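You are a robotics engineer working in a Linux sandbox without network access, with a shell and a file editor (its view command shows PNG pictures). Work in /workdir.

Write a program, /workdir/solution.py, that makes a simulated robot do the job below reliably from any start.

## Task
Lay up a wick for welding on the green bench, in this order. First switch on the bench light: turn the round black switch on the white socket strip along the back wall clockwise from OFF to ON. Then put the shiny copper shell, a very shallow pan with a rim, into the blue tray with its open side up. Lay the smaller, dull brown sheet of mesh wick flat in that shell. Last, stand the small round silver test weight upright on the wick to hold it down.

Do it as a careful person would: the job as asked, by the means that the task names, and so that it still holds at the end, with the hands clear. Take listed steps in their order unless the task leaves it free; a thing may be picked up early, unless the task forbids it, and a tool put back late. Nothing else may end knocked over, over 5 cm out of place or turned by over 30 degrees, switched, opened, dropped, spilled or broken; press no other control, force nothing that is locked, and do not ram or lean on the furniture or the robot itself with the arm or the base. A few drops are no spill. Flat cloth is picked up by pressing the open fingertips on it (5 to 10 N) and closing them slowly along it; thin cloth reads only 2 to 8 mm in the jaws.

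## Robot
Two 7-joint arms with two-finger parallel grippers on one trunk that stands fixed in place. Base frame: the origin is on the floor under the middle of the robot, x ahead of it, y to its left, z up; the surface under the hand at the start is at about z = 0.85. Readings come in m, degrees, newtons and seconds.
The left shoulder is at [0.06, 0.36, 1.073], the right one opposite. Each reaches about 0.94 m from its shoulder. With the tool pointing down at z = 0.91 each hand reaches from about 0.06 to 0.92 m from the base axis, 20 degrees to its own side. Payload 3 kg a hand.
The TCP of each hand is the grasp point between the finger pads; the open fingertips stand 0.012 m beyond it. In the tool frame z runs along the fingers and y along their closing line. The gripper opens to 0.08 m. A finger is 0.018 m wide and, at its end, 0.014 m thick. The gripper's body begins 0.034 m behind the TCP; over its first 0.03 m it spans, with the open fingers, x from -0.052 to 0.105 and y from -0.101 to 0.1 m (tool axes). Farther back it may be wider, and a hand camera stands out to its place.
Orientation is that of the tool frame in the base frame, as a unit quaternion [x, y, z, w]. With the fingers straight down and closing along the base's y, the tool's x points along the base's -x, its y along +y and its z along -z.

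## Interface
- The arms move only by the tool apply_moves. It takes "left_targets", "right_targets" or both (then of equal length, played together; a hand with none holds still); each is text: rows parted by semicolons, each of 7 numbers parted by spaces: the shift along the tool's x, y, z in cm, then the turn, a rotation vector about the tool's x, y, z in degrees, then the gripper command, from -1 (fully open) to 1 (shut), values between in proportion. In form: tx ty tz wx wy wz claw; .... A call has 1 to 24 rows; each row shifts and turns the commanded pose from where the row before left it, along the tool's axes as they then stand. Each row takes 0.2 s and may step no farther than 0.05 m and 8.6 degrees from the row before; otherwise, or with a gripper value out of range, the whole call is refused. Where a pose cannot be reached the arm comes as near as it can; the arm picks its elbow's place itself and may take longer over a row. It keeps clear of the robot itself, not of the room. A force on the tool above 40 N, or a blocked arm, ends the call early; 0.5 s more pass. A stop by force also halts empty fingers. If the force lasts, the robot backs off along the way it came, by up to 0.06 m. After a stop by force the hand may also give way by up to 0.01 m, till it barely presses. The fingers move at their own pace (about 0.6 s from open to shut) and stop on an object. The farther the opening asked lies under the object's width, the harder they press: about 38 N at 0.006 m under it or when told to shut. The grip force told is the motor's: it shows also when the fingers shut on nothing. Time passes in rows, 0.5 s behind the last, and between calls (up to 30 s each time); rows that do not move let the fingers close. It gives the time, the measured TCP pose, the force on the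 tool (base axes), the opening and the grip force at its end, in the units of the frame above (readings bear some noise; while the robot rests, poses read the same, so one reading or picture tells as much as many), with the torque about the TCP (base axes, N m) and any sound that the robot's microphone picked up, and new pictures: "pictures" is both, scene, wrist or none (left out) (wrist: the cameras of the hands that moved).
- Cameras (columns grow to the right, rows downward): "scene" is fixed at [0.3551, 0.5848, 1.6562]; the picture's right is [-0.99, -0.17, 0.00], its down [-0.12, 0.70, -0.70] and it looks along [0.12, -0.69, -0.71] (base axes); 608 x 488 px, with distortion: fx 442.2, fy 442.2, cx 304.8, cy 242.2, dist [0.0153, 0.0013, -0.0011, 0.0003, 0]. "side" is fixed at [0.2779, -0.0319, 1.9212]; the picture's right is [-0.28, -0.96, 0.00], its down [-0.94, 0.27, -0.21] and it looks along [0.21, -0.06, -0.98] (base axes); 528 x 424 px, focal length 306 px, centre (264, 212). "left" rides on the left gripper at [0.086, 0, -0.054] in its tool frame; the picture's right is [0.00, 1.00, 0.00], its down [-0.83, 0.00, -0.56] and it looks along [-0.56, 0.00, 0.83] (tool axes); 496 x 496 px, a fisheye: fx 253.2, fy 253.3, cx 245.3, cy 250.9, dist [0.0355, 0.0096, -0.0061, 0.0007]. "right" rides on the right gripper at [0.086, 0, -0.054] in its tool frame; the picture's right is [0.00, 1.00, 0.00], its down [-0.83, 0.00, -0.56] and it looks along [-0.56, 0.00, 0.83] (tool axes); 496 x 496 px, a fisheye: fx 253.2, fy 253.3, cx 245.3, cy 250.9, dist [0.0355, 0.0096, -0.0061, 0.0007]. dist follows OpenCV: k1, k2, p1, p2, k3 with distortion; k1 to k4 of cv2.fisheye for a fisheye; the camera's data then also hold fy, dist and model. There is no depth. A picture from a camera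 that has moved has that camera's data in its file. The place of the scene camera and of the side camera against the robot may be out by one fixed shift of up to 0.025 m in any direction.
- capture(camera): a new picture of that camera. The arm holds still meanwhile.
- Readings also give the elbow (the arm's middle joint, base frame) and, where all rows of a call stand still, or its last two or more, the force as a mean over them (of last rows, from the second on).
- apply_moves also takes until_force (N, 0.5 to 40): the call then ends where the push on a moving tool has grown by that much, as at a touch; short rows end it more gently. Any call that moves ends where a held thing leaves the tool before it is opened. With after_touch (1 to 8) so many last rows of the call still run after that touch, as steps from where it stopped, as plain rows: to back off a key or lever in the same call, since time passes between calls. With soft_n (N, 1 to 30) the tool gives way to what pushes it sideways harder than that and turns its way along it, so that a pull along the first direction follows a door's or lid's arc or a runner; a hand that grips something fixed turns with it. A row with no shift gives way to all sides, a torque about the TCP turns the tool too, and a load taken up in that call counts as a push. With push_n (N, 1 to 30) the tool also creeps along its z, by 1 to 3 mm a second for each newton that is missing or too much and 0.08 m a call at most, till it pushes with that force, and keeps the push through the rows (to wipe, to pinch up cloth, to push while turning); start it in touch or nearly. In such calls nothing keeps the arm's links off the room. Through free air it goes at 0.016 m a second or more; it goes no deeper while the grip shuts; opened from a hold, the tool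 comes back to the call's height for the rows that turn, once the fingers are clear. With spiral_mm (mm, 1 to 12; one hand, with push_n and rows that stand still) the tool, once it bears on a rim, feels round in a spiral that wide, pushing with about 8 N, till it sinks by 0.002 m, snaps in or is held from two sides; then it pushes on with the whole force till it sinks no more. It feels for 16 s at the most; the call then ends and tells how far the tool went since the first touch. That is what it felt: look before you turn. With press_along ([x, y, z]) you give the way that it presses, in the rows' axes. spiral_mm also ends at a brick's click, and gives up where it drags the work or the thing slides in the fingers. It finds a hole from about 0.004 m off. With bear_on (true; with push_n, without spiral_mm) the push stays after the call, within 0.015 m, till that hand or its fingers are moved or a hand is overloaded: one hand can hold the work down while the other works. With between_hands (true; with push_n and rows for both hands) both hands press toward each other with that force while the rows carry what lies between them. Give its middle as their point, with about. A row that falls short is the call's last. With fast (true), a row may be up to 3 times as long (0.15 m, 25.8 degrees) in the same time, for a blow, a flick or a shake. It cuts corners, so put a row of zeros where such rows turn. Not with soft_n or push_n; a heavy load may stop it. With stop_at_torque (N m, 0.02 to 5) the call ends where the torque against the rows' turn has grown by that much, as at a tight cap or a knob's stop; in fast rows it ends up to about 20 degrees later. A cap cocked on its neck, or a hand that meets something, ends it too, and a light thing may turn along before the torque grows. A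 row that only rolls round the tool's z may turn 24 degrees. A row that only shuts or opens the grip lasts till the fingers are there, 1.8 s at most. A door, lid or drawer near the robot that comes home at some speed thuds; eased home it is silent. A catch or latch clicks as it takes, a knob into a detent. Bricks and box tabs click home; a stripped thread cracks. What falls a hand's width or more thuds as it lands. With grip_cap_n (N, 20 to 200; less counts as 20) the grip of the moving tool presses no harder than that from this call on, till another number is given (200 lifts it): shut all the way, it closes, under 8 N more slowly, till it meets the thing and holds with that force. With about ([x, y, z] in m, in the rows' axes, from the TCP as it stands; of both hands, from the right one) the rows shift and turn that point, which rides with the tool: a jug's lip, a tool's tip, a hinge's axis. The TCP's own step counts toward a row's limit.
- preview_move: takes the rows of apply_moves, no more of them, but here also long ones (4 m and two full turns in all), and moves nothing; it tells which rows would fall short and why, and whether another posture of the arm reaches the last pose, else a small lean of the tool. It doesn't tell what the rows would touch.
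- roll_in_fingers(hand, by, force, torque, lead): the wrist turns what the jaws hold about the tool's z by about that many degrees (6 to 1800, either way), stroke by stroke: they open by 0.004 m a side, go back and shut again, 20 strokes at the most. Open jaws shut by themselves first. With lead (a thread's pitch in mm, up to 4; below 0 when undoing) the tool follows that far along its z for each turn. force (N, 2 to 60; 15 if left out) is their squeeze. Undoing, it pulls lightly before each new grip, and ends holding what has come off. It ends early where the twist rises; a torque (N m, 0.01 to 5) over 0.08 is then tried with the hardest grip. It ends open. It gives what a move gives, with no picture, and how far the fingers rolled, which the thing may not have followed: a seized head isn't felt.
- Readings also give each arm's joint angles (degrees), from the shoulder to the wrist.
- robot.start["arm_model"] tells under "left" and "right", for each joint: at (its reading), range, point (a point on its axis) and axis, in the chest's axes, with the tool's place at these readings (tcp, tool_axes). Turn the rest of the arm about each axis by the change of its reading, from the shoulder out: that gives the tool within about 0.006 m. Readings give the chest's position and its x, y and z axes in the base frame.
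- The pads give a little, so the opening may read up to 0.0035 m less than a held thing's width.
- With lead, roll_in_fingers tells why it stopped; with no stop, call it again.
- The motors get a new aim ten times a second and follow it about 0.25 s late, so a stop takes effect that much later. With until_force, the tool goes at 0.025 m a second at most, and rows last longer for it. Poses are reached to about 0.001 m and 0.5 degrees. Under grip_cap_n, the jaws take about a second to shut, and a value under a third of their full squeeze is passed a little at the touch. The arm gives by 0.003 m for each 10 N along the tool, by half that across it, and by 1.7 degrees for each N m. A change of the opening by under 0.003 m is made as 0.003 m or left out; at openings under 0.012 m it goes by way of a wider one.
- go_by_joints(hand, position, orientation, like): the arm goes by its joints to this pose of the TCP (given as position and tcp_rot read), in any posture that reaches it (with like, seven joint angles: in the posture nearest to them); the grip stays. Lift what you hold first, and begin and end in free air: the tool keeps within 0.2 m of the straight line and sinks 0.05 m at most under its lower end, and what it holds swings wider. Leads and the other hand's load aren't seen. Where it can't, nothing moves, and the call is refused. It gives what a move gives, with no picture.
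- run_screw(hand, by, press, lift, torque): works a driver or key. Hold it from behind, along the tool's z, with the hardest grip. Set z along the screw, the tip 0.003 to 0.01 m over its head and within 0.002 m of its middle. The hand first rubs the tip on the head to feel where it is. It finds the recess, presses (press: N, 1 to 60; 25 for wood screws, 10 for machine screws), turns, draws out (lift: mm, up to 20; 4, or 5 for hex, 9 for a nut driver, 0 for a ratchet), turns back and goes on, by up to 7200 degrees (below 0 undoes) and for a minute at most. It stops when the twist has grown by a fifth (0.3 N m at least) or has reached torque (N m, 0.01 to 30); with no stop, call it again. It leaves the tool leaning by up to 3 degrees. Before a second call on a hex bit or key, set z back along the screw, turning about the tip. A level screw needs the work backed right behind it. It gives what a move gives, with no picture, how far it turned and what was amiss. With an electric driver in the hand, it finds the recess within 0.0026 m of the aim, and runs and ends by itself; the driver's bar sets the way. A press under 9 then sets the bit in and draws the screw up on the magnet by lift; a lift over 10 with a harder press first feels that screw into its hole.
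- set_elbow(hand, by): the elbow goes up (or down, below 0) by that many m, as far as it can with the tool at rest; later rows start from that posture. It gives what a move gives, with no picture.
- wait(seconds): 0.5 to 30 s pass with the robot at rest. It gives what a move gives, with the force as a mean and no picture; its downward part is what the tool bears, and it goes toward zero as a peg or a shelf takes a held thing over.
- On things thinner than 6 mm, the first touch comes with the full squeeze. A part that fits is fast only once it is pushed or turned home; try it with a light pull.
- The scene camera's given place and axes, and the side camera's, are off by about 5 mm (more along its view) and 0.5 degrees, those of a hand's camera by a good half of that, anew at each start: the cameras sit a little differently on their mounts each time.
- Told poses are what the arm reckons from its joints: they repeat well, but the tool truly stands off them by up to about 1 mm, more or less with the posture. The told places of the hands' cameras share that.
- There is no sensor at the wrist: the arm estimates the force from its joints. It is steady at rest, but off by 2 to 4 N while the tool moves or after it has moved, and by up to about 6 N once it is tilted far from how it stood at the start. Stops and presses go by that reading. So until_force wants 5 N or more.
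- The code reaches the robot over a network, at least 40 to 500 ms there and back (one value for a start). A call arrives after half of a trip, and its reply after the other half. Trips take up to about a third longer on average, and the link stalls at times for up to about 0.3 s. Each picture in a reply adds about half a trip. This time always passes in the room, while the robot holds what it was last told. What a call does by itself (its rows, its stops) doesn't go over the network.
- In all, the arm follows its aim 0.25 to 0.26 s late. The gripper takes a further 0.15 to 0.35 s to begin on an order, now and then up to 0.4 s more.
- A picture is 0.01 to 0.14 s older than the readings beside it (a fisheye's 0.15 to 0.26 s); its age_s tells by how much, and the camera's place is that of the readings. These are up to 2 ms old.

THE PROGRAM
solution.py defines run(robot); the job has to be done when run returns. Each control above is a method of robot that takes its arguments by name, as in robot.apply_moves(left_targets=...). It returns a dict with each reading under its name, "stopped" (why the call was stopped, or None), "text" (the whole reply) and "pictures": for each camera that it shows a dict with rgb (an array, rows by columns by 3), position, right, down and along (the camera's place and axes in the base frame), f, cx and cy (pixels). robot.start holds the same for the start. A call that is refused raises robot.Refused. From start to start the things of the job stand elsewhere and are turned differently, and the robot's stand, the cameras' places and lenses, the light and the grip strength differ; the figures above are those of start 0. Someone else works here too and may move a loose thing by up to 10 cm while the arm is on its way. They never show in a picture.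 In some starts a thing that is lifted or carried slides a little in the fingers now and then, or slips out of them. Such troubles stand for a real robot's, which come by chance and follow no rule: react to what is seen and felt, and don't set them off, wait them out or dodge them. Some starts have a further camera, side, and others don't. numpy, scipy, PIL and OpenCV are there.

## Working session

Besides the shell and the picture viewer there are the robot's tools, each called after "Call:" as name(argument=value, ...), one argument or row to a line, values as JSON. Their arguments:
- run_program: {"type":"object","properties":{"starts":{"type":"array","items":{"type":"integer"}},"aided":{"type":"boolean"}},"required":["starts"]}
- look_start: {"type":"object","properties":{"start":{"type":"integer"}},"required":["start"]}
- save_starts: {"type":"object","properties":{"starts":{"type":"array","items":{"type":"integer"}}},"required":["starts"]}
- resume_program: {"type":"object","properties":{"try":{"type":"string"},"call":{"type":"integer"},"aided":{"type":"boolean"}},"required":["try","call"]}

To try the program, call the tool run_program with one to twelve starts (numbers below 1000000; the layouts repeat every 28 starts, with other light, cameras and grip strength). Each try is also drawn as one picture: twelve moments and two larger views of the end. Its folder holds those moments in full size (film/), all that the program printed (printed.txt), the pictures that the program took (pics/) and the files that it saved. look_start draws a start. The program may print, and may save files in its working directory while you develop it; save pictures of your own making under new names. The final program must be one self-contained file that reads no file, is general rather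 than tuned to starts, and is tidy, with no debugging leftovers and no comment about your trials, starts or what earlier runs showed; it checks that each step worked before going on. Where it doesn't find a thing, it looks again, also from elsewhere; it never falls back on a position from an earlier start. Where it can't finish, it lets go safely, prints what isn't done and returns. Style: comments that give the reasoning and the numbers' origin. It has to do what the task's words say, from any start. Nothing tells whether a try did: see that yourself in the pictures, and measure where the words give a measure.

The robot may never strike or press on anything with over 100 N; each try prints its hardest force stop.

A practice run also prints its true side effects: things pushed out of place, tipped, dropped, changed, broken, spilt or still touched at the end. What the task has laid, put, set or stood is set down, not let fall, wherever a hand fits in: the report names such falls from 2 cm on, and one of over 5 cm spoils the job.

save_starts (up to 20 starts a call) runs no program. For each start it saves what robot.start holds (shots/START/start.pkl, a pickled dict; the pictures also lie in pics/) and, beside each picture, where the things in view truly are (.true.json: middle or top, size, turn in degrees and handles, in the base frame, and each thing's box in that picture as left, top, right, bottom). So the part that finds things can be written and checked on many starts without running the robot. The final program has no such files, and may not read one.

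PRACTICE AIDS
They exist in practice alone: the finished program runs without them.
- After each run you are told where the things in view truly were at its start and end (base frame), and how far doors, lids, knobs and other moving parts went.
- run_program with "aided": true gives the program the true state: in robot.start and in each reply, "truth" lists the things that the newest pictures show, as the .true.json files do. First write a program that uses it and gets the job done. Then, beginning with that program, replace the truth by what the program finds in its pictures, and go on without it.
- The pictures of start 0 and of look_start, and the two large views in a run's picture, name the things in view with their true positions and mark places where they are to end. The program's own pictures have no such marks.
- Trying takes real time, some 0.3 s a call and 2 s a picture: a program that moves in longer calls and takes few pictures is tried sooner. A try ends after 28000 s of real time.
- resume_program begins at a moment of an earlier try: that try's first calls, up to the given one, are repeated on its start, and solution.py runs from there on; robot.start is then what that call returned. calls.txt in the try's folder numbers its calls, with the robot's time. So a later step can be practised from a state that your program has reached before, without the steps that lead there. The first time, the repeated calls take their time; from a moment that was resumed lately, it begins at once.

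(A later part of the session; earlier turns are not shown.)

View /workdir/dev/m.png

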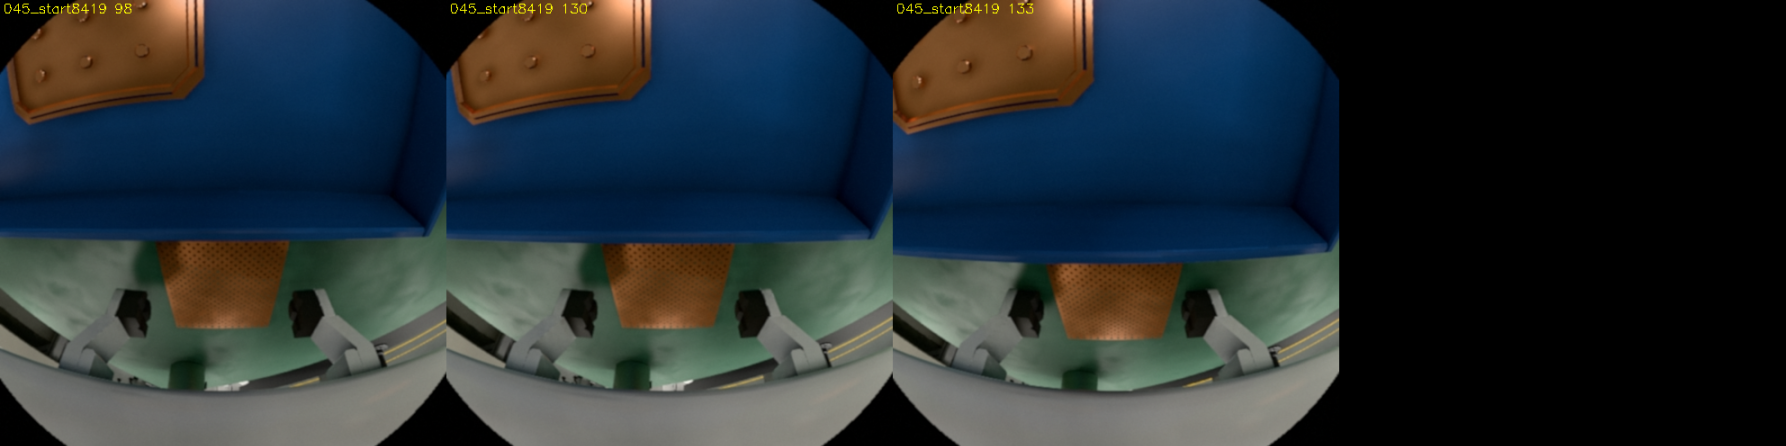

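```bash
cd /workdir; wc -l src/*.py; cat dev/build.sh; cat src/h_job.py
```

```text
   50 src/a_head.py
   86 src/b_view.py
   69 src/c_knob.py
  296 src/d_things.py
  203 src/e_arm.py
   90 src/f_switch.py
  209 src/g_bench.py
  588 src/h_job.py
   16 src/z_collect.py
   30 src/z_dbg.py
 1637 total
cd /workdir; cat src/[a-y]_*.py $1 dev/wrap.py > solution.py; cat src/[a-y]_*.py > dev/prog.py
# ---------------------------------------------------------------------------------------------- the job

SQUEEZE = {"shell": 20, "wick": 20, "weight": 40}  # N; the thin parts get the lightest grip there is
GRIP_HEIGHT = {"shell": TIP, "wick": TIP, "weight": 0.020}  # the TCP above the thing's underside
KINDS = {kind.name: kind for kind in (TRAY, SHELL, WICK, WEIGHT)}
LOOKING = BENCH + 0.085  # the TCP's height for a close look, with the fingertips well above the weight
# A toppled weight is gripped with the hand at the first pitch and let go at the second; each leaves the gripper's
# body 1 cm over the mat. It is then 20 degrees from upright, half of what it rights itself from.
RIGHTING_PITCHES = (68, 138)
# Where the left hand looks over the bench from: x, y, z, yaw. The right hand takes the mirror image.
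LOOKOUTS = [(0.38, 0.20, 1.12, 0), (0.29, 0.17, 1.08, 0), (0.33, 0.33, 1.10, 25), (0.47, 0.17, 1.10, -15),
            (0.40, 0.27, 1.22, 50)]
SURE = 0.65  # a glint scores less than this, but so may the weight when it is seen at a slant
ATTEMPTS = 45  # three moves do the job; the rest is for things that slip or are moved


def jaws(span):
    """The opening that a thing this wide is approached with: 7 mm of play on each side, twice the cameras' error."""
    return min(span + 0.014, OPEN)


def sliding_jaws(plate, turned):
    """The opening for sliding a plate: enough to see it between the tips, and for a turn as much as fits on it."""
    return plate.length - 0.036 if turned else 0.016


def on_shell(thing):
    return bool(thing.place[2] > TRAY_FLOOR)


def as_held(thing, pose):
    """A thing as the load of a hand in this pose. The jaws will centre and square it."""
    along = (thing.place - pose[:3]) @ turn("z", pose[3])[:, 0]
    place = np.array([along, 0, -GRIP_HEIGHT[thing.name]])
    return replace(thing, place=place, yaw=90 * round((thing.yaw - pose[3]) / 90))


def righting_points():
    """What hand and wrist sweep through while they stand the weight up, in the axes of the level hand."""
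    wrist = list(itertools.product((-0.1, 0, 0.1), (-0.12, 0, 0.12), (-0.16, -0.26)))
    points = np.vstack([hand_points(jaws(TOPPLED.width)), wrist])
    return np.vstack([points @ stance(0, pitch).T @ stance(0) for pitch in np.linspace(*RIGHTING_PITCHES, 3)])


class Job:
    """Stacks the things. A `load` is a held thing, with its place and heading in the axes of the level hand.

    Choices go by a `price`, counted like metres of lost room: room round the hand comes first, comfort second.
    """

    def __init__(self, arms, bench):
        self.arms, self.bench = arms, bench
        self.arm, self.step = arms[0], SHELL  # the arm at work, and the thing whose turn it is
        self.aside = []  # places and headings at which the toppled weight can be stood up
        self.homes = {}  # where each thing was taken from the mat, in case it has to go back there
        self.tried = []  # arm and heading of each try since the last that worked, so that others get their turn
        self.open_side_up = False  # whether the inside of the shell has been seen

    # -- getting there

    def other(self, arm):
        return self.arms[arm is self.arms[0]]

    def tries(self, arm, pose):
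        return sum(arm is other and abs(wrap(pose[3] - yaw)) < 30 for other, yaw in self.tried)

    def strain(self, arm, pose):
        return arm.strain(pose, pose[3]) + 0.4 * self.tries(arm, pose)

    def travel(self, arm, pose, width):
        """Brings the empty hand to a pose: straight if that is near and clear, else from above.

        A large turn goes by way of above too, since that gives the arm a fresh posture.
        """
        self.arm, pose = arm, np.append(pose[:3], arm.unwind(pose[3], pose))
        way = np.linspace(arm.pose, pose, 12)
        near = arm.position[2] < 1.05 and apart(arm.position, pose[:3]) < 0.2 and abs(arm.yaw - pose[3]) < 35
        if not (near and all(map(arm.can_take, way)) and self.bench.room(way, hand_points(OPEN)).min() > 0.005):
            for each in self.arms:
                each.rise()
            self.other(arm).park()
            arm.hover(pose, pose[3])
        arm.opening = width
        arm.go(pose)

    def stand_back(self, pose, points, *ignored):
        """The pose up to 6 cm behind this one from which the camera looks straight down past the fingers."""
        for back in (0.06, 0.045, 0.03, 0.015, 0):
            behind = pose - np.append(back * stance(pose[3])[:, 0], 0)
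            room = self.bench.room(np.linspace(pose, behind, 4), points, *ignored).min()
            if room > 0.008 and self.arm.strain(behind, pose[3]) < np.inf:
                break
        return behind

    def faces_floor(self, place, yaw):
        """Whether a hand of this heading would see the weight's top against the floor. It shows up to 7 cm ahead."""
        return not self.bench.on_mat(place - 0.07 * stance(yaw)[:, 0], from_welder=-np.inf)

    def look_at(self, place, height):
        """A view from right above a place, with as little moving as may be. None if there is no room for the hand."""
        points, ways = hand_points(OPEN), []
        for arm, turned, back in itertools.product(self.arms, range(-180, 180, 15), (0.06, 0.03, 0)):
            yaw = arm.yaw + turned
            pose = np.array([*(place - back * stance(yaw)[:, 0])[:2], height, yaw])
            if self.bench.room(pose, points)[0] > 0.008:
                price = 0.3 * self.strain(arm, pose) + (arm is not self.arm) + abs(turned) / 180 - 10 * back
                ways.append((price + self.faces_floor(place, yaw), arm, pose))
        price, arm, pose = min(ways, key=lambda way: way[0], default=(np.inf,) * 3)
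        if price == np.inf:
            return None
        try:
            self.travel(arm, pose, OPEN)
        except Trouble as trouble:
            print("On the way to a close look:", trouble)
            return None
        return arm.bench_view()

    def survey(self, kinds):
        """Finds these things anew from high up, looking from more places for as long as one is missing or in doubt."""
        bench, scores = self.bench, dict.fromkeys(kinds, 0)
        for x, y, height, yaw in LOOKOUTS:
            views = []
            for arm in self.arms:
                arm.rise()
            for arm in sorted(self.arms, key=lambda arm: -arm.sign * arm.position[1]):  # the one in the way first
                arm.opening = OPEN
                try:
                    arm.hover([x, -arm.sign * y], arm.sign * yaw, height)
                except Trouble as trouble:  # then it looks from where it is
                    print("On the way to a lookout:", trouble)
                views.append(arm.bench_view())
            for kind in [kind for kind in kinds if scores[kind] < SURE]:
                for thing, score in sorted((bench.find(view, kind) for view in views), key=lambda find: -find[1]):
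                    if thing and max(score, scores[kind]) < SURE:
                        close = "tray" in bench.things and self.look_at(thing.place, LOOKING + 0.085)
                        thing, score = bench.find(close, kind, thing.place, thing.place[2]) if close else (None, 0)
                    if thing and score > scores[kind]:
                        scores[kind] = score
                        bench.note(thing)
                handled = kind in (SHELL, WICK) and kind.name in bench.things
                if handled and not scores[kind] and any(bench.spot(view, kind) for view in views):
                    scores[kind] = SURE
            if min(scores.values()) >= SURE:
                break
        if not all(scores.values()):
            raise Trouble("not found: " + ", ".join(kind.name for kind in kinds if not scores[kind]))

    # -- taking

    def goes_on_stack(self, thing):
        return thing.name == self.step.name and not thing.toppled

    def goals(self, thing):
        """Places and headings for a thing, each with a price."""
        tray, shell, home = self.bench.things["tray"], self.bench.things["shell"], self.homes[thing.name]
        if thing.name == "shell":  # square to the tray, near its middle
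            return [(tray.place + tray.axes @ [x, y, TRAY_FLOOR - BENCH], tray.yaw + yaw, 0.05 * np.hypot(x, y))
                    for x in (0, -0.02, 0.02, -0.04, 0.04) for y in (0, -0.012, 0.012) for yaw in range(0, 360, 90)]
        if thing.toppled:
            return self.aside
        turns, top = ((0, 180), shell.height) if thing.name == "wick" else (range(0, 360, 15), STACK)
        if self.goes_on_stack(thing):
            return [(shell.place + top * UP, shell.yaw + turned, 0) for turned in turns]
        return [(home.place, home.yaw + turned, 0) for turned in turns]

    def room_to_grip(self, thing, pose):
        """The room that the gripper has round a thing, both open and shut, and that the thing has once lifted."""
        load = as_held(thing, pose)
        lifted = replace(load, place=load.place + (CARRY - thing.place[2]) * UP)
        points = np.vstack([hand_points(load.span, lifted), hand_points(jaws(load.span))])
        return self.bench.room(pose, points, thing.name, *["shell"] * on_shell(thing))[0]

    def room_to_lay(self, pose):
        """The room that the gripper has for laying the wick down."""
        return self.bench.room(pose, hand_points(jaws(WICK.width)), "shell", "wick")[0]

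    def best_grip(self, thing):
        """The best way to grip a thing, as the room round the gripper, the arm and the pose."""
        if thing.toppled:  # across it, or end to end
            turns, shifts = range(0, 360, 90), (0, -0.005, 0.005)
        elif thing.name == "weight":
            turns, shifts = range(0, 360, 15), [0]
        else:  # across the short side; off the middle if something is in the way
            turns, shifts = (0, 180), (0, -0.01, 0.01, -0.02, 0.02)
        goals = [(place, heading) for place, heading, price in self.goals(thing) if price == 0]
        ways = []
        for turned, shift in itertools.product(turns, shifts):
            yaw = thing.yaw + turned
            pose = np.append(thing.place + shift * stance(yaw)[:, 0] + GRIP_HEIGHT[thing.name] * UP, yaw)
            room = min(self.room_to_grip(thing, pose), ROOMY)
            blind = thing.name == "weight" and self.faces_floor(thing.place, yaw)
            ends = [np.append(place + shift * stance(heading + turned)[:, 0] + TIP * UP, heading + turned)
                    for place, heading in goals]
            if thing.name == "wick":  # it has one place only, and the hand must fit in there with this grip
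                ends = [end for end in ends if self.room_to_lay(end) > 0.003]
            for arm in self.arms:
                onward = [arm.strain(end, end[3]) + abs(arm.unwind(end[3], end) - arm.unwind(yaw, pose)) / 300
                          for end in ends]
                strain = self.strain(arm, pose) + min(onward, default=np.inf)
                ways.append((0.002 * strain + 0.004 * blind + 0.15 * abs(shift) - room, room, arm, pose))
        price, *way = min(ways, key=lambda way: way[0])
        return way if price < np.inf else (-np.inf, None, None)

    def approach(self, kind, arm, pose):
        """Brings the open jaws round a thing. They come down in stages, and it is measured anew at each."""
        bench, thing = self.bench, self.bench.things[kind.name]
        self.tried.append((arm, pose[3]))
        self.travel(arm, raised(pose, 0.10), jaws(as_held(thing, pose).span))
        for height in (0.04, 0) if kind is WEIGHT else (0.04, 0.008, 0):  # from lower down, its top is seen edge-on
            view, first = arm.bench_view(), height == 0.04
            for other in (TRAY, WEIGHT) if first else ():
                known = bench.things[other.name]
                if other is not kind and view.shows(known) and known.outside(arm.position) < 0.15:
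                    bench.update(view, other)
            look = bench.confirm if kind is WEIGHT and (thing.toppled or not first) else bench.update
            seen, before, thing = look(view, kind), thing, bench.things[kind.name]
            turned = wrap(thing.yaw - before.yaw, 180)
            pose = np.append(thing.place + turn("z", turned) @ (pose[:3] - before.place), pose[3] + turned)
            if (not seen or thing.toppled != before.toppled or abs(turned) > 6 or self.room_to_grip(thing, pose) < 0
                    or apart(thing.place, before.place) > (0.015 if first else 0.007)):
                raise Trouble(f"the {kind.name} isn't where it was seen")
            arm.go(raised(pose, arm.position[2] - pose[2]))
            if first:
                arm.go(raised(pose, height))
            elif height or kind is WEIGHT:
                arm.go(raised(pose, height), step=0.01, until_force=8)
        if kind is not WEIGHT:  # thin things are gripped with the tips on the ground
            if abs(arm.touch_down(pose)) > 0.0025:
                raise Trouble(f"the fingertips didn't reach the ground beside the {kind.name}")
            if not bench.update(arm.bench_view(), kind) or apart(bench.things[kind.name].place, thing.place) > 0.003:
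                raise Trouble(f"the {kind.name} isn't between the fingers")
            arm.level_tips()

    def straddle(self, arm, pose):
        """Stands the fingertips on the shell, on either side of the wick that lies askew on it."""
        self.tried.append((arm, pose[3]))
        self.travel(arm, raised(pose, LOOKING - pose[2]), SHELL.width - 0.004)  # so that both come down on its rim
        arm.go(raised(pose, 0.035), until_force=8)
        if abs(arm.touch_down(pose)) > 0.0025:
            raise Trouble("the fingertips didn't come down on the shell")
        arm.level_tips()

    def grip(self, load):
        arm = self.arm
        arm.shut(load.span, SQUEEZE[load.name])
        if not arm.holds(load):
            arm.opening = arm.width  # the tips may stand on it, so they are lifted before they part
            arm.glide(arm.position + 0.006 * UP)
            arm.open(jaws(load.span))
            raise Trouble(f"the jaws didn't close on the {load.name}")
        arm.load = load

    # -- carrying and setting down

    def in_room(self, load):
        """A load as it stands in the room."""
        arm = self.arm
        return replace(load, place=arm.position + turn("z", arm.yaw) @ load.place, yaw=arm.yaw + load.yaw)

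    def view_past(self, load):
        """A view of what lies under the load."""
        view = self.arm.bench_view()
        view.hide(self.in_room(load))
        return view

    def setting_pose(self, load):
        """The pose in which the load stands where it belongs."""
< truncated lines 281-336 >
....approach(kind, arm, pose)
        thing = self.bench.things[kind.name]
        if not (self.bench.in_tray(thing) or thing.toppled):
            self.homes[kind.name] = thing
        source, load = arm.pose, as_held(thing, arm.pose)
        legs = self.way_over(load, self.setting_pose(load))
        self.grip(load)
        try:
            self.carry(legs)
            arm.touch_down(self.aim(load))
        except Trouble:
            if arm.load:
                try:
                    self.carry(self.way_over(load, source))
                finally:
                    if arm.load:
                        arm.touch_down(arm.at_height(source[2]))
            raise
        finally:
            self.bench.note(self.in_room(load))
            arm.open(load.span + 0.010)

    # -- putting right what has been dropped

    def best_slide(self, thing, place, turned):
        """The best way to slide a plate, as the arm and its poses at the start and the end."""
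        bench, tray, leans, ways = self.bench, self.bench.things["tray"], self.bench.leans(thing), []
        sight = np.linspace([0.008, 0, TIP], [0.086, 0, -0.054], 20)  # the camera has to see between the tips
        width = sliding_jaws(thing, turned)
        points, tips = np.vstack([hand_points(width), sight]), np.multiply([-1, 1], width / 2 + 0.007)
        # In a tight spot the tips may overhang its edge, but the outline of a leaning plate is too rough for that.
        inset, enough = (0.009, 0.006) if leans else (0.004, ROOMY)
        x_limit, y_limit = np.array([thing.length, thing.width]) / 2 - inset - 0.0005
        for heading, x, y in itertools.product(thing.yaw + np.arange(0, 360, 15), np.linspace(-x_limit, x_limit, 9),
                                               np.linspace(-y_limit, y_limit, 7)):
            touch = thing.axes @ [x, y, thing.height + TIP]
            start = np.append(thing.place + touch, heading)
            end = np.append(np.append(place[:2], thing.place[2]) + turn("z", turned) @ touch, heading + turned)
            if thing.outside(start[:3] + np.outer(tips, stance(heading)[:, 1])).max() < -inset:
                room = min(bench.room(np.linspace(start, end, 5), points, "shell", "wick").min(), enough)
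                # Leaning inside the tray, it follows the tips best if they are near the wall. Leaning outside, it
                # would push the tray if they were. So the touch is as far out from the tray's middle as may be.
                price = 0.2 * np.hypot(x, y) - room - 0.6 * leans * tray.outside(start[:3])
                for arm in self.arms:
                    if room > 0 and arm.can_take([*end[:3], arm.unwind(heading, start) + turned]):
                        strain = self.strain(arm, start) + (arm is not self.arm) + abs(wrap(heading - arm.yaw)) / 180
                        ways.append((price + 0.002 * strain, arm, start, end))
        price, *way = min(ways, key=lambda way: way[0], default=[np.inf])
        if price == np.inf:
            raise Trouble(f"there is no room to slide the {thing.name}")
        return way

    def slide(self, thing, place, yaw):
        """Slides a plate to a place and heading, under both fingertips."""
        bench, turned = self.bench, wrap(yaw - thing.yaw, 180)
        step = 0.0015 if bench.leans(thing) else 0.004  # off a wall, slowly enough for the tips to sink with it
        arm, start, end = self.best_slide(thing, place, turned)
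        self.tried.append((arm, start[3]))
        self.travel(arm, raised(start, LOOKING - start[2]), sliding_jaws(thing, turned))
        arm.go(raised(start, 0.035), until_force=8)
        bench.update(arm.bench_view(), KINDS[thing.name])
        if apart(bench.things[thing.name].place, thing.place) > 0.02:
            raise Trouble(f"the {thing.name} isn't where it was seen")
        arm.touch_down(start)
        between = arm.position + plan_grid((-0.008, -0.004), (0.008, 0.004), 0.002, TIP) @ arm.axes.T
        if arm.bench_view().share("copper", between) < 0.3:  # bare tips would take the tray along
            raise Trouble(f"the {thing.name} isn't under the fingertips")
        # The push builds up in three still rows. The pads then grip the plate better than the ground does.
        arm.follow([(arm.pose, step)] * 3 + [(arm.pose + (end - start), step)], push_n=4)
        bench.note(replace(thing, place=place, yaw=thing.yaw + turned))

    def slide_goal(self, thing, merit):
        """The place and heading that a plate is best slid to, or None. `merit` is the room gained there.

        It is turned as little as may be, since it may follow no more than a third of the hand's turn.
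        """
        bench, inside, goals = self.bench, self.bench.in_tray(thing), []
        least = np.minimum(bench.gaps(thing, inside), 0.002) - 0.001  # it may stay as near to a thing as it is now
        for turned in (0, -30, 30, -60, 60, -90, 90) if inside and not bench.leans(thing) else [0]:
            for length, heading in itertools.product(np.geomspace(0.008, 0.13, 12), range(0, 360, 15)):
                shift = length * turn("z", heading)[:, 0]
                way = (replace(thing, place=thing.place + share * shift, yaw=thing.yaw + share * followed)
                       for followed in (turned, turned / 3) for share in np.linspace(1, 0.1, 10))
                end = next(way)
                free = bench.on_mat(end.outline()).all() and bench.gaps(end, inside).min() > 0.006
                worth = free and all(np.all(bench.gaps(plate, inside) > least) for plate in way) and merit(end)
                if worth > 0.005:
                    goals.append((0.05 * length - worth, (end.place, end.yaw)))
            if goals:
                break
        return min(goals, key=lambda goal: goal[0], default=[None])[-1]

    def righting_pose(self, arm, weight, spare=0.0):
        """The grip from which an arm can stand the toppled weight up, or None. The camera has to be over its knob."""
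        pose = np.append(weight.place - 0.002 * weight.axes[:, 0] + GRIP_HEIGHT["weight"] * UP, weight.yaw + 180)
        # The arm can lean the hand any way at middling reach, except back to itself or toward the other shoulder.
        wrist = weight.place - 0.2 * weight.axes[:, 0]
        twist = wrap(arm.sign * (pose[3] - arm.bearing(pose)))
        able = (-70 < twist < 130 and 0.42 + spare < arm.reach(pose) < 0.63 - spare
                and min(wrist[0] - 0.15, self.other(arm).reach(wrist) - 0.26) > spare)
        return pose if able and self.bench.room(pose, righting_points(), "weight")[0] > 0.006 + spare else None

    def lay_aside(self, weight):
        """Lays the toppled weight a hand's width away, or as near to that as it can be stood up."""
        places = plan_grid(self.bench.low + 0.06, self.bench.high - 0.03, 0.03, BENCH).reshape(-1, 3)
        places = sorted(places[self.bench.on_mat(places)], key=lambda place: abs(apart(place, weight.place) - 0.1))
        spots = ((arm, replace(weight, place=place, yaw=arm.bearing(place) + 180 + arm.sign * twist))
                 for place in places for arm in self.arms for twist in (-45, 0, 60, 105))
        good = ((spot.place, spot.yaw, 0) for arm, spot in spots if self.righting_pose(arm, spot, 0.015) is not None)
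        self.aside = list(itertools.islice(good, 20))
        if not self.aside:
            raise Trouble("there is no room to stand the weight up")
        self.move(WEIGHT)

    def stand_up(self):
        """Stands the toppled weight up. Where that can't be done or has failed, it first lays it somewhere better."""
        view = self.look_at(self.bench.things["weight"].place, LOOKING)
        if view:
            self.bench.update(view, WEIGHT)
        weight = self.bench.things["weight"]
        if not weight.toppled:
            return
        ways = [(arm, self.righting_pose(arm, weight)) for arm in self.arms]
        ways = [(arm, pose) for arm, pose in ways if pose is not None and self.tries(arm, pose) < 2]
        if not ways:
            return self.lay_aside(weight)
        self.approach(WEIGHT, *ways[0])
        arm, behind = self.arm, GRIP_HEIGHT["weight"] - weight.height / 2  # how far the TCP is from the weight's axis
        pivot, yaw, (first, last) = arm.position - behind * UP, arm.yaw, RIGHTING_PITCHES

        def lean(pitch, lift, **options):
            axes = stance(yaw, pitch)
            arm.glide(pivot + lift * UP - behind * axes[:, 2], axes, **options)
            if apart(arm.axes[:, 2], axes[:, 2]) > np.radians(4):
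                raise Trouble("the hand couldn't lean far enough")

        try:
            lean(first, 0)
            self.grip(replace(weight, yaw=0))
            lean(first, 0.015)
            lean(last, 0.015)
            lean(last, 0.006, step=0.001, until_force=10)  # the rim of its foot touches at a lift of 7 mm
            self.bench.note(replace(WEIGHT, place=pivot))
        finally:
            arm.open(jaws(weight.width))
            arm.glide([*arm.position[:2], LOOKING], stance(yaw), step=0.008)

    # -- checking and deciding

    def review(self, kind):
        """Lifts the hand off a thing, and sees where that has got to and whether the stack has been disturbed."""
        bench, arm = self.bench, self.arm
        if arm.position[2] < LOOKING - 0.005:
            arm.glide(arm.position + 0.02 * UP, step=0.005)
            arm.glide([*arm.position[:2], max(LOOKING, arm.position[2])])
        place = bench.things[kind.name].place
        shell = bench.things["shell"]
        for middle, height in ((place, LOOKING), (place, LOOKING + 0.085), (shell.place, LOOKING)):
            view = self.look_at(middle, height)
            if not view:
                continue
            if not bench.confirm(view, TRAY):
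                bench.update(view, TRAY)
            if kind is not SHELL and not bench.confirm(view, SHELL):
                if view.shows(shell):
                    bench.update(view, SHELL)
                elif shell.outside(place) < 0.06 and middle is place:  # it may have been pushed
                    continue
            if bench.spot(view, kind):
                break
        else:
            view = None
            self.survey([TRAY, kind])
        if kind is WEIGHT and bench.in_place(WICK) and not (view and bench.update_on_shell(view)):
            self.review(WICK)  # the weight may have shifted it
        if kind is SHELL is self.step and view and view.shows(bench.things["shell"]):
            self.open_side_up |= shows_pillars(view, bench.things["shell"])

    def room_over(self, shell):
        """The room that the hand has for laying the wick in a shell."""
        position = shell.place + (shell.height + TIP) * UP
        return min(max(self.room_to_lay([*position, shell.yaw + turned]) for turned in (0, 180)), ROOMY)

    def next_step(self):
        """The first thing that the pictures don't show in its place, or that leaves no room for the next."""
        bench = self.bench
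        step = next((kind for kind in (SHELL, WICK, WEIGHT) if not bench.in_place(kind)), None)
        cramped = step is WICK and not bench.plates_overlap() and self.room_over(bench.things["shell"]) < 0.004
        return SHELL if cramped else step

    def next_action(self):
        """What brings the step nearer: a thing to be moved, with the place and heading if it is to be slid."""
        bench = self.bench
        tray, shell, wick, weight = (bench.things[name] for name in KINDS)
        if self.step is WEIGHT or bench.in_tray(weight):  # what is in the tray too early has to go back first
            return WEIGHT, None
        if self.step is WICK and bench.plates_overlap():
            # The wick slides well under the tips but hardly turns. So it is slid to the middle, then gripped anew.
            if apart(wick.place[:2], shell.place[:2]) > 0.003:
                return WICK, (shell.place, wick.yaw)
            if self.best_grip(wick)[0] < 0.002:
                return WICK, (shell.place, wick.yaw + np.clip(wrap(shell.yaw - wick.yaw, 180), -30, 30))
            return WICK, None
        kind = WICK if bench.in_tray(wick) and not bench.plates_overlap() else self.step
        thing = bench.things[kind.name]
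        inside = bench.in_tray(thing)
        if bench.leans(thing):  # it lags behind the tips by up to 2 cm as it comes off the wall
            goal = self.slide_goal(thing, lambda plate: min(bench.gaps(plate, inside).min(), 0.02))
        elif kind is SHELL and inside:
            goal = self.slide_goal(thing, self.room_over)
        elif self.best_grip(thing)[0] < 0.003:
            goal = self.slide_goal(thing, lambda plate: self.best_grip(plate)[0])
        else:
            return kind, None
        if goal is None and kind is WICK and inside:  # the shell has to give way, toward the tray's other end
            away = tray.axes[:, 0] * np.sign((shell.place - wick.place) @ tray.axes[:, 0])
            edge = min(shell.outline() @ away)
            kind, goal = SHELL, self.slide_goal(shell, lambda plate: min(plate.outline() @ away) - edge)
        if goal is None:
            raise Trouble(f"there is no room to get at the {thing.name}")
        return kind, goal

    def lay_up(self):
        """Works at the first step that isn't done, and looks at the outcome, until all are."""
        self.survey(KINDS.values())
        self.homes = dict(self.bench.things)
        for _ in range(ATTEMPTS):
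            self.step = kind = self.next_step()
            if kind is None:
                return
            try:
                kind, goal = self.next_action()
                if goal:
                    self.slide(self.bench.things[kind.name], *goal)
                elif self.bench.things[kind.name].toppled:
                    self.stand_up()
                else:
                    self.move(kind)
                self.tried = []
            except Trouble as trouble:
                print(f"With the {kind.name}:", trouble)
            self.review(kind)
            if kind is not self.step:
                self.review(self.step)
        raise Trouble("too many tries have gone wrong")


STEPS = ["the light switched on", "the shell in the tray", "the wick in the shell", "the weight upright on the wick"]


def run(robot):
    arms, job = [Arm(robot, "left"), Arm(robot, "right")], None
    try:
        job = Job(arms, Bench(switch_on(arms)))
        job.lay_up()
    except Trouble as trouble:  # whatever was held has been set down and let go by now
        print("Giving up:", trouble)
    for arm in arms:
        try:
            arm.rise()
        except Trouble as trouble:
            print("Clearing the hands:", trouble)
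    done = 1 + (SHELL, WICK, WEIGHT, None).index(job.step) if job else 0
    if done > 1 and not job.open_side_up:
        print("In doubt: no picture showed the shell's open side.")
    print("Not done: " + ", ".join(STEPS[done:]) if STEPS[done:] else "Done: " + ", ".join(STEPS))
```

```bash
cd /workdir; cat src/g_bench.py
```

```text
# ---------------------------------------------------------------------------------------------- the bench

# The spot welder is a fixture of the bench, so it is located from the light switch. Its parts as boxes:
# name, x from, x to, y from, y to (all from the switch's foot), height above the bench.
WELDER = [("box", -0.381, -0.138, -0.311, -0.089, 0.157), ("power knob", -0.410, -0.380, -0.220, -0.180, 0.080),
          ("feet", -0.381, -0.138, -0.335, -0.062, 0.005), ("base plate", -0.390, -0.140, -0.520, -0.340, 0.050),
          ("head", -0.340, -0.140, -0.500, -0.380, 0.280), ("lever", -0.290, -0.230, -0.510, -0.460, 0.450)]
# The mat, also from the switch: its front and left edge, and as far to the right and back as the hands work.
MAT_LOW, MAT_HIGH = np.array([-0.704, -0.60]), np.array([-0.22, 0.314])
ROOMY = 0.012  # more room than this is worth no detour
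CARRY = BENCH + TRAY.height + 0.012  # a load's underside just clears the tray's rim, so that a slip is a short fall


def hand_points(width, load=None):
    """Points on the underside of the gripper and its load, in tool axes, with the jaws at `width`."""
    profile = np.array([(0, TIP), (0.014, TIP), (0.016, -0.008), (0.040, -0.032)])  # outwards and up along a finger
    profile = np.vstack([np.linspace(a, b, 6) for a, b in zip(profile, profile[1:])])
    fingers = [(x, side * (width / 2 + out), z) for x in (-0.010, 0.010) for side in (-1, 1) for out, z in profile]
    body = [(x, y, -0.034) for x in np.linspace(-0.03, 0.03, 5) for y in np.linspace(-0.101, 0.101, 15)]
    camera = [(x, y, -0.034) for x in (-0.052, 0.045, 0.06, 0.075, 0.09, 0.105) for y in (-0.02, 0, 0.02)]
    return np.array([*fingers, *body, *camera, *(load.outline() @ stance(0) if load else [])])


class Bench:
    """What stands where on the bench, as last seen."""

    def __init__(self, switch):
        self.low, self.high = switch[:2] + MAT_LOW, switch[:2] + MAT_HIGH
        self.welder = [Thing(name, "", x1 - x0, y1 - y0, height,
                             place=np.array([switch[0] + (x0 + x1) / 2, switch[1] + (y0 + y1) / 2, BENCH]))
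                       for name, x0, x1, y0, y1, height in WELDER]
        self.things = {}

    def on_mat(self, points, from_welder=0.012):
        inside = np.all((self.low < points[..., :2]) & (points[..., :2] < self.high), axis=-1)
        return inside & np.all([part.outside(points) > from_welder for part in self.welder], axis=0)

    def obstacles(self, *ignored):
        """Everything but the named things, with the tray as its four walls."""
        found = self.welder + [thing for name, thing in self.things.items() if name not in (*ignored, "tray")]
        tray = self.things["tray"]
        for side in (-1, 1):
            to_end, to_side, _ = (tray.axes * side * (np.array([tray.length, tray.width, 0]) - TRAY_WALL) / 2).T
            found += [replace(tray, length=TRAY_WALL, place=tray.place + to_end),
                      replace(tray, width=TRAY_WALL, place=tray.place + to_side)]
        return found

    def room(self, poses, points, *ignored):
        """The room that tool points have in each of these poses."""
        poses = np.atleast_2d(poses)
        cloud = poses[:, None, :3] + points @ (turn("z", poses[:, 3]) @ stance(0)).transpose(0, 2, 1)
        # The welder is known to a few millimetres only, and its knob must not be brushed.
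        return np.min([thing.distance(cloud).min(axis=1) - 0.005 * (thing in self.welder)
                       for thing in self.obstacles(*ignored)], axis=0)

    def ground(self, thing):
        """The height of what a thing would lie on at its place."""
        tray, shell = self.things.get("tray"), self.things.get("shell")
        if tray is None or thing.name == "tray" or tray.outside(thing.place) > 0:
            return BENCH
        if shell is None or thing.name == "shell" or shell.outside(thing.place) > 0:
            return TRAY_FLOOR
        return TRAY_FLOOR + (STACK if thing.name == "weight" else SHELL.height)

    def note(self, thing):
        """Takes down a thing's new pose. The shell takes the wick along, once that lies in it."""
        shell, wick = self.things.get("shell"), self.things.get("wick")
        laden = thing.name == "shell" and shell and wick and self.in_place(WICK)
        self.things[thing.name] = replace(thing, place=np.append(thing.place[:2], self.ground(thing)))
        if laden:
            turned = wrap(thing.yaw - shell.yaw, 180)
            place = thing.place + turn("z", turned) @ (wick.place - shell.place)
            self.note(replace(wick, place=place, yaw=wick.yaw + turned))

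    def in_place(self, kind):
        """Whether a thing, as last seen, is where the job wants it."""
        wall = TRAY_WALL / 2 if self.plates_overlap() else TRAY_WALL  # under the wick, the shell may touch the wall
        bases = {SHELL: ("tray", wall), WICK: ("shell", SHELL_RIM + 0.0005), WEIGHT: ("wick", 0.005)}
        thing, (below, margin) = self.things[kind.name], bases[kind]
        return self.things[below].outside(thing.outline()).max() < -margin and not thing.toppled

    def in_tray(self, thing):
        return self.things["tray"].outside(thing.place) < -TRAY_WALL / 2

    def plates_overlap(self):
        """Whether the wick lies on the shell, by more than could be an error of the pictures."""
        return self.things["shell"].outside(self.things["wick"].outline()).min() < -0.008

    def gaps(self, plate, inside):
        """How far a plate is from the inside or the outside of the tray's wall, and from each other thing."""
        outline = plate.outline()
        others = self.welder + [thing for name, thing in self.things.items() if name not in (plate.name, "tray")]
        depth = self.things["tray"].outside(outline)
        to_wall = -TRAY_WALL - depth.max() if inside else depth.min()
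        return np.array([to_wall, *(other.outside(outline).min() for other in others)])

    def leans(self, thing):
        """Whether a plate reaches over one of the tray's walls."""
        depth = self.things["tray"].outside(thing.outline())
        return depth.min() < 0 and depth.max() > -TRAY_WALL

    def find(self, view, kind, near=None, foot=BENCH):
        """Searches a view for a thing. Gives it, or None, and its score.

        The search covers the whole mat, or 12 cm round `near`: more than anyone moves a thing.
        """
        def search(low, high, foot):
            if kind is WEIGHT:
                return search_weight(view, low, high, foot, lambda points: self.on_mat(points, 0.028), self.on_mat)
            return search_outline(view, kind, low, high, foot, self.on_mat)

        thing, score = search(self.low, self.high, foot) if near is None else search(near - 0.12, near + 0.12, foot)
        if self.ground(thing) != foot:
            thing, score = search(thing.place - 0.02, thing.place + 0.02, self.ground(thing))
        if kind is WEIGHT:  # a weak find from afar gets a closer look
            return (thing if score > (0.4 if near is None else 0.5) else None), score
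        thing, sides = fit_outline(view, thing, 0.018 if kind is TRAY else 0.006)
        # A wick's outline fits two sides of the shell, so a true find needs a third.
        seen = score > 0.68 and np.sort(sides)[1] > 0.3
        # The tray is often partly out of view, and the shell in it partly under the wick. For these, two sides at
        # a corner will do, if they run much as before.
        partly = kind is TRAY or kind is SHELL and foot > BENCH and score > 0.6 and view.shows(thing)
        if partly and near is not None and min(sides[:2].max(), sides[2:].max()) > 0.4:
            seen |= abs(wrap(thing.yaw - self.things[kind.name].yaw, 180)) < 20
        return (thing if seen else None), score

    def update(self, view, kind):
        """Looks for a known thing about where it was. Tells whether it was seen."""
        place = self.things[kind.name].place
        thing, _ = self.find(view, kind, place, place[2])
        if thing:
            self.note(thing)
        return thing is not None

    def confirm(self, view, kind):
        """Measures a thing anew where only part of it may show well. Tells whether it is still there."""
        known, slack = self.things[kind.name], 0.012 if kind is TRAY else 0.006
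        if kind is WEIGHT:
            def near(points):
                return apart(points[..., :2], known.place[:2]) < slack

            thing, score = search_weight(view, known.place, known.place, known.place[2], near, self.on_mat)
            seen = score > 0.3
        else:
            thing, sides = fit_outline(view, known, slack)
            seen = sides[:2].max() > 0.25 and sides[2:].max() > 0.1 and apart(thing.place, known.place) < slack
        if seen and not (known.toppled or thing.toppled):  # its outline is good only from straight above
            self.note(thing)
        return seen

    def update_on_shell(self, view):
        """Looks for the wick on the shell, from close by. Tells whether it is there."""
        shell = self.things["shell"]
        if apart(view.origin, shell.place) > 0.21 or not view.shows(shell):  # a pixel there is 0.8 mm
            return False
        if view.share("copper", 0.2 * shell.place + 0.8 * shell.outline()) < 0.3:  # the shell itself has gone
            return False
        view.hide(self.things["weight"])
        wick, excess = search_on_shell(view, shell)
        seen = excess > 0.04 or not shows_pillars(view, shell)
        if seen:
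            self.note(wick)
        return seen

    def update_leaning(self, view, kind):
        """Looks for a plate that has come to lie on the tray's wall, where its outline fits only roughly."""
        tray, other = self.things["tray"], self.things["wick" if kind is SHELL else "shell"]
        thing, score = search_outline(view, kind, tray.place - 0.17, tray.place + 0.17, BENCH + TRAY.height / 2,
                                      lambda points: (abs(tray.outside(points)) < 0.05) & (other.outside(points) > 0))
        seen = score > 0.4 and self.leans(thing)
        if seen:
            self.note(thing)
        return seen

    def spot(self, view, kind):
        """Looks for a thing that has been handled, and so may lie anyhow. Tells whether it was seen."""
        if self.update(view, kind):
            return True
        stacked = kind is WICK and self.update_on_shell(view)
        if kind is WEIGHT or stacked and not self.leans(self.things["wick"]):
            return stacked
        return self.update_leaning(view, kind) or stacked

    def route(self, arm, start, end, load):
        """Level poses that take a load from `start` to `end`: clear of everything, and over as little as may be."""
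        stops = [start[:3], end[:3], *plan_grid(self.low + 0.03, self.high, 0.05, start[2]).reshape(-1, 3)]
        stops.sort(key=lambda stop: apart(stop, start[:3]) + apart(stop, end[:3]))
        points, below = hand_points(load.span, load), self.obstacles(load.name, "shell")
        tray, ways = self.things["tray"], []
        headings = (start[3], end[3]), (end[3], end[3]), (start[3], start[3])
        for (first, last), stop in itertools.product(headings, stops):  # it turns at the stop, or else at either end
            corners = np.array([start, [*start[:3], first], [*stop, first], [*stop, last], [*end[:3], last], end])
            if not all(arm.can_take(corner) for corner in corners[1:-1]):
                continue
            poses = np.vstack([np.linspace(a, b, 2 + int(np.linalg.norm((b - a) / [0.016, 0.016, 1, 8])))
                               for a, b in zip(corners, corners[1:])])
            room = self.room(poses, points, load.name)
            over = sum(np.sum(thing.outside(poses[:, :3]) < load.length / 2) for thing in below)
            askew = np.sum((tray.outside(poses[:, :3]) < 0) & (abs(poses[:, 3] - end[3]) > 5))
            # What slips over the tray's wall is the hardest to get back, and next what lands in it askew.
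            if room.min() > min(0.002, room[0] - 0.001):
                ways.append((len(poses) + 3 * over + askew + 1000 * np.maximum(ROOMY - room, 0).sum(), corners))
            if len(ways) == 25:
                break
        if not ways:
            raise Trouble("no clear way across the bench")
        return min(ways, key=lambda way: way[0])[1]
```

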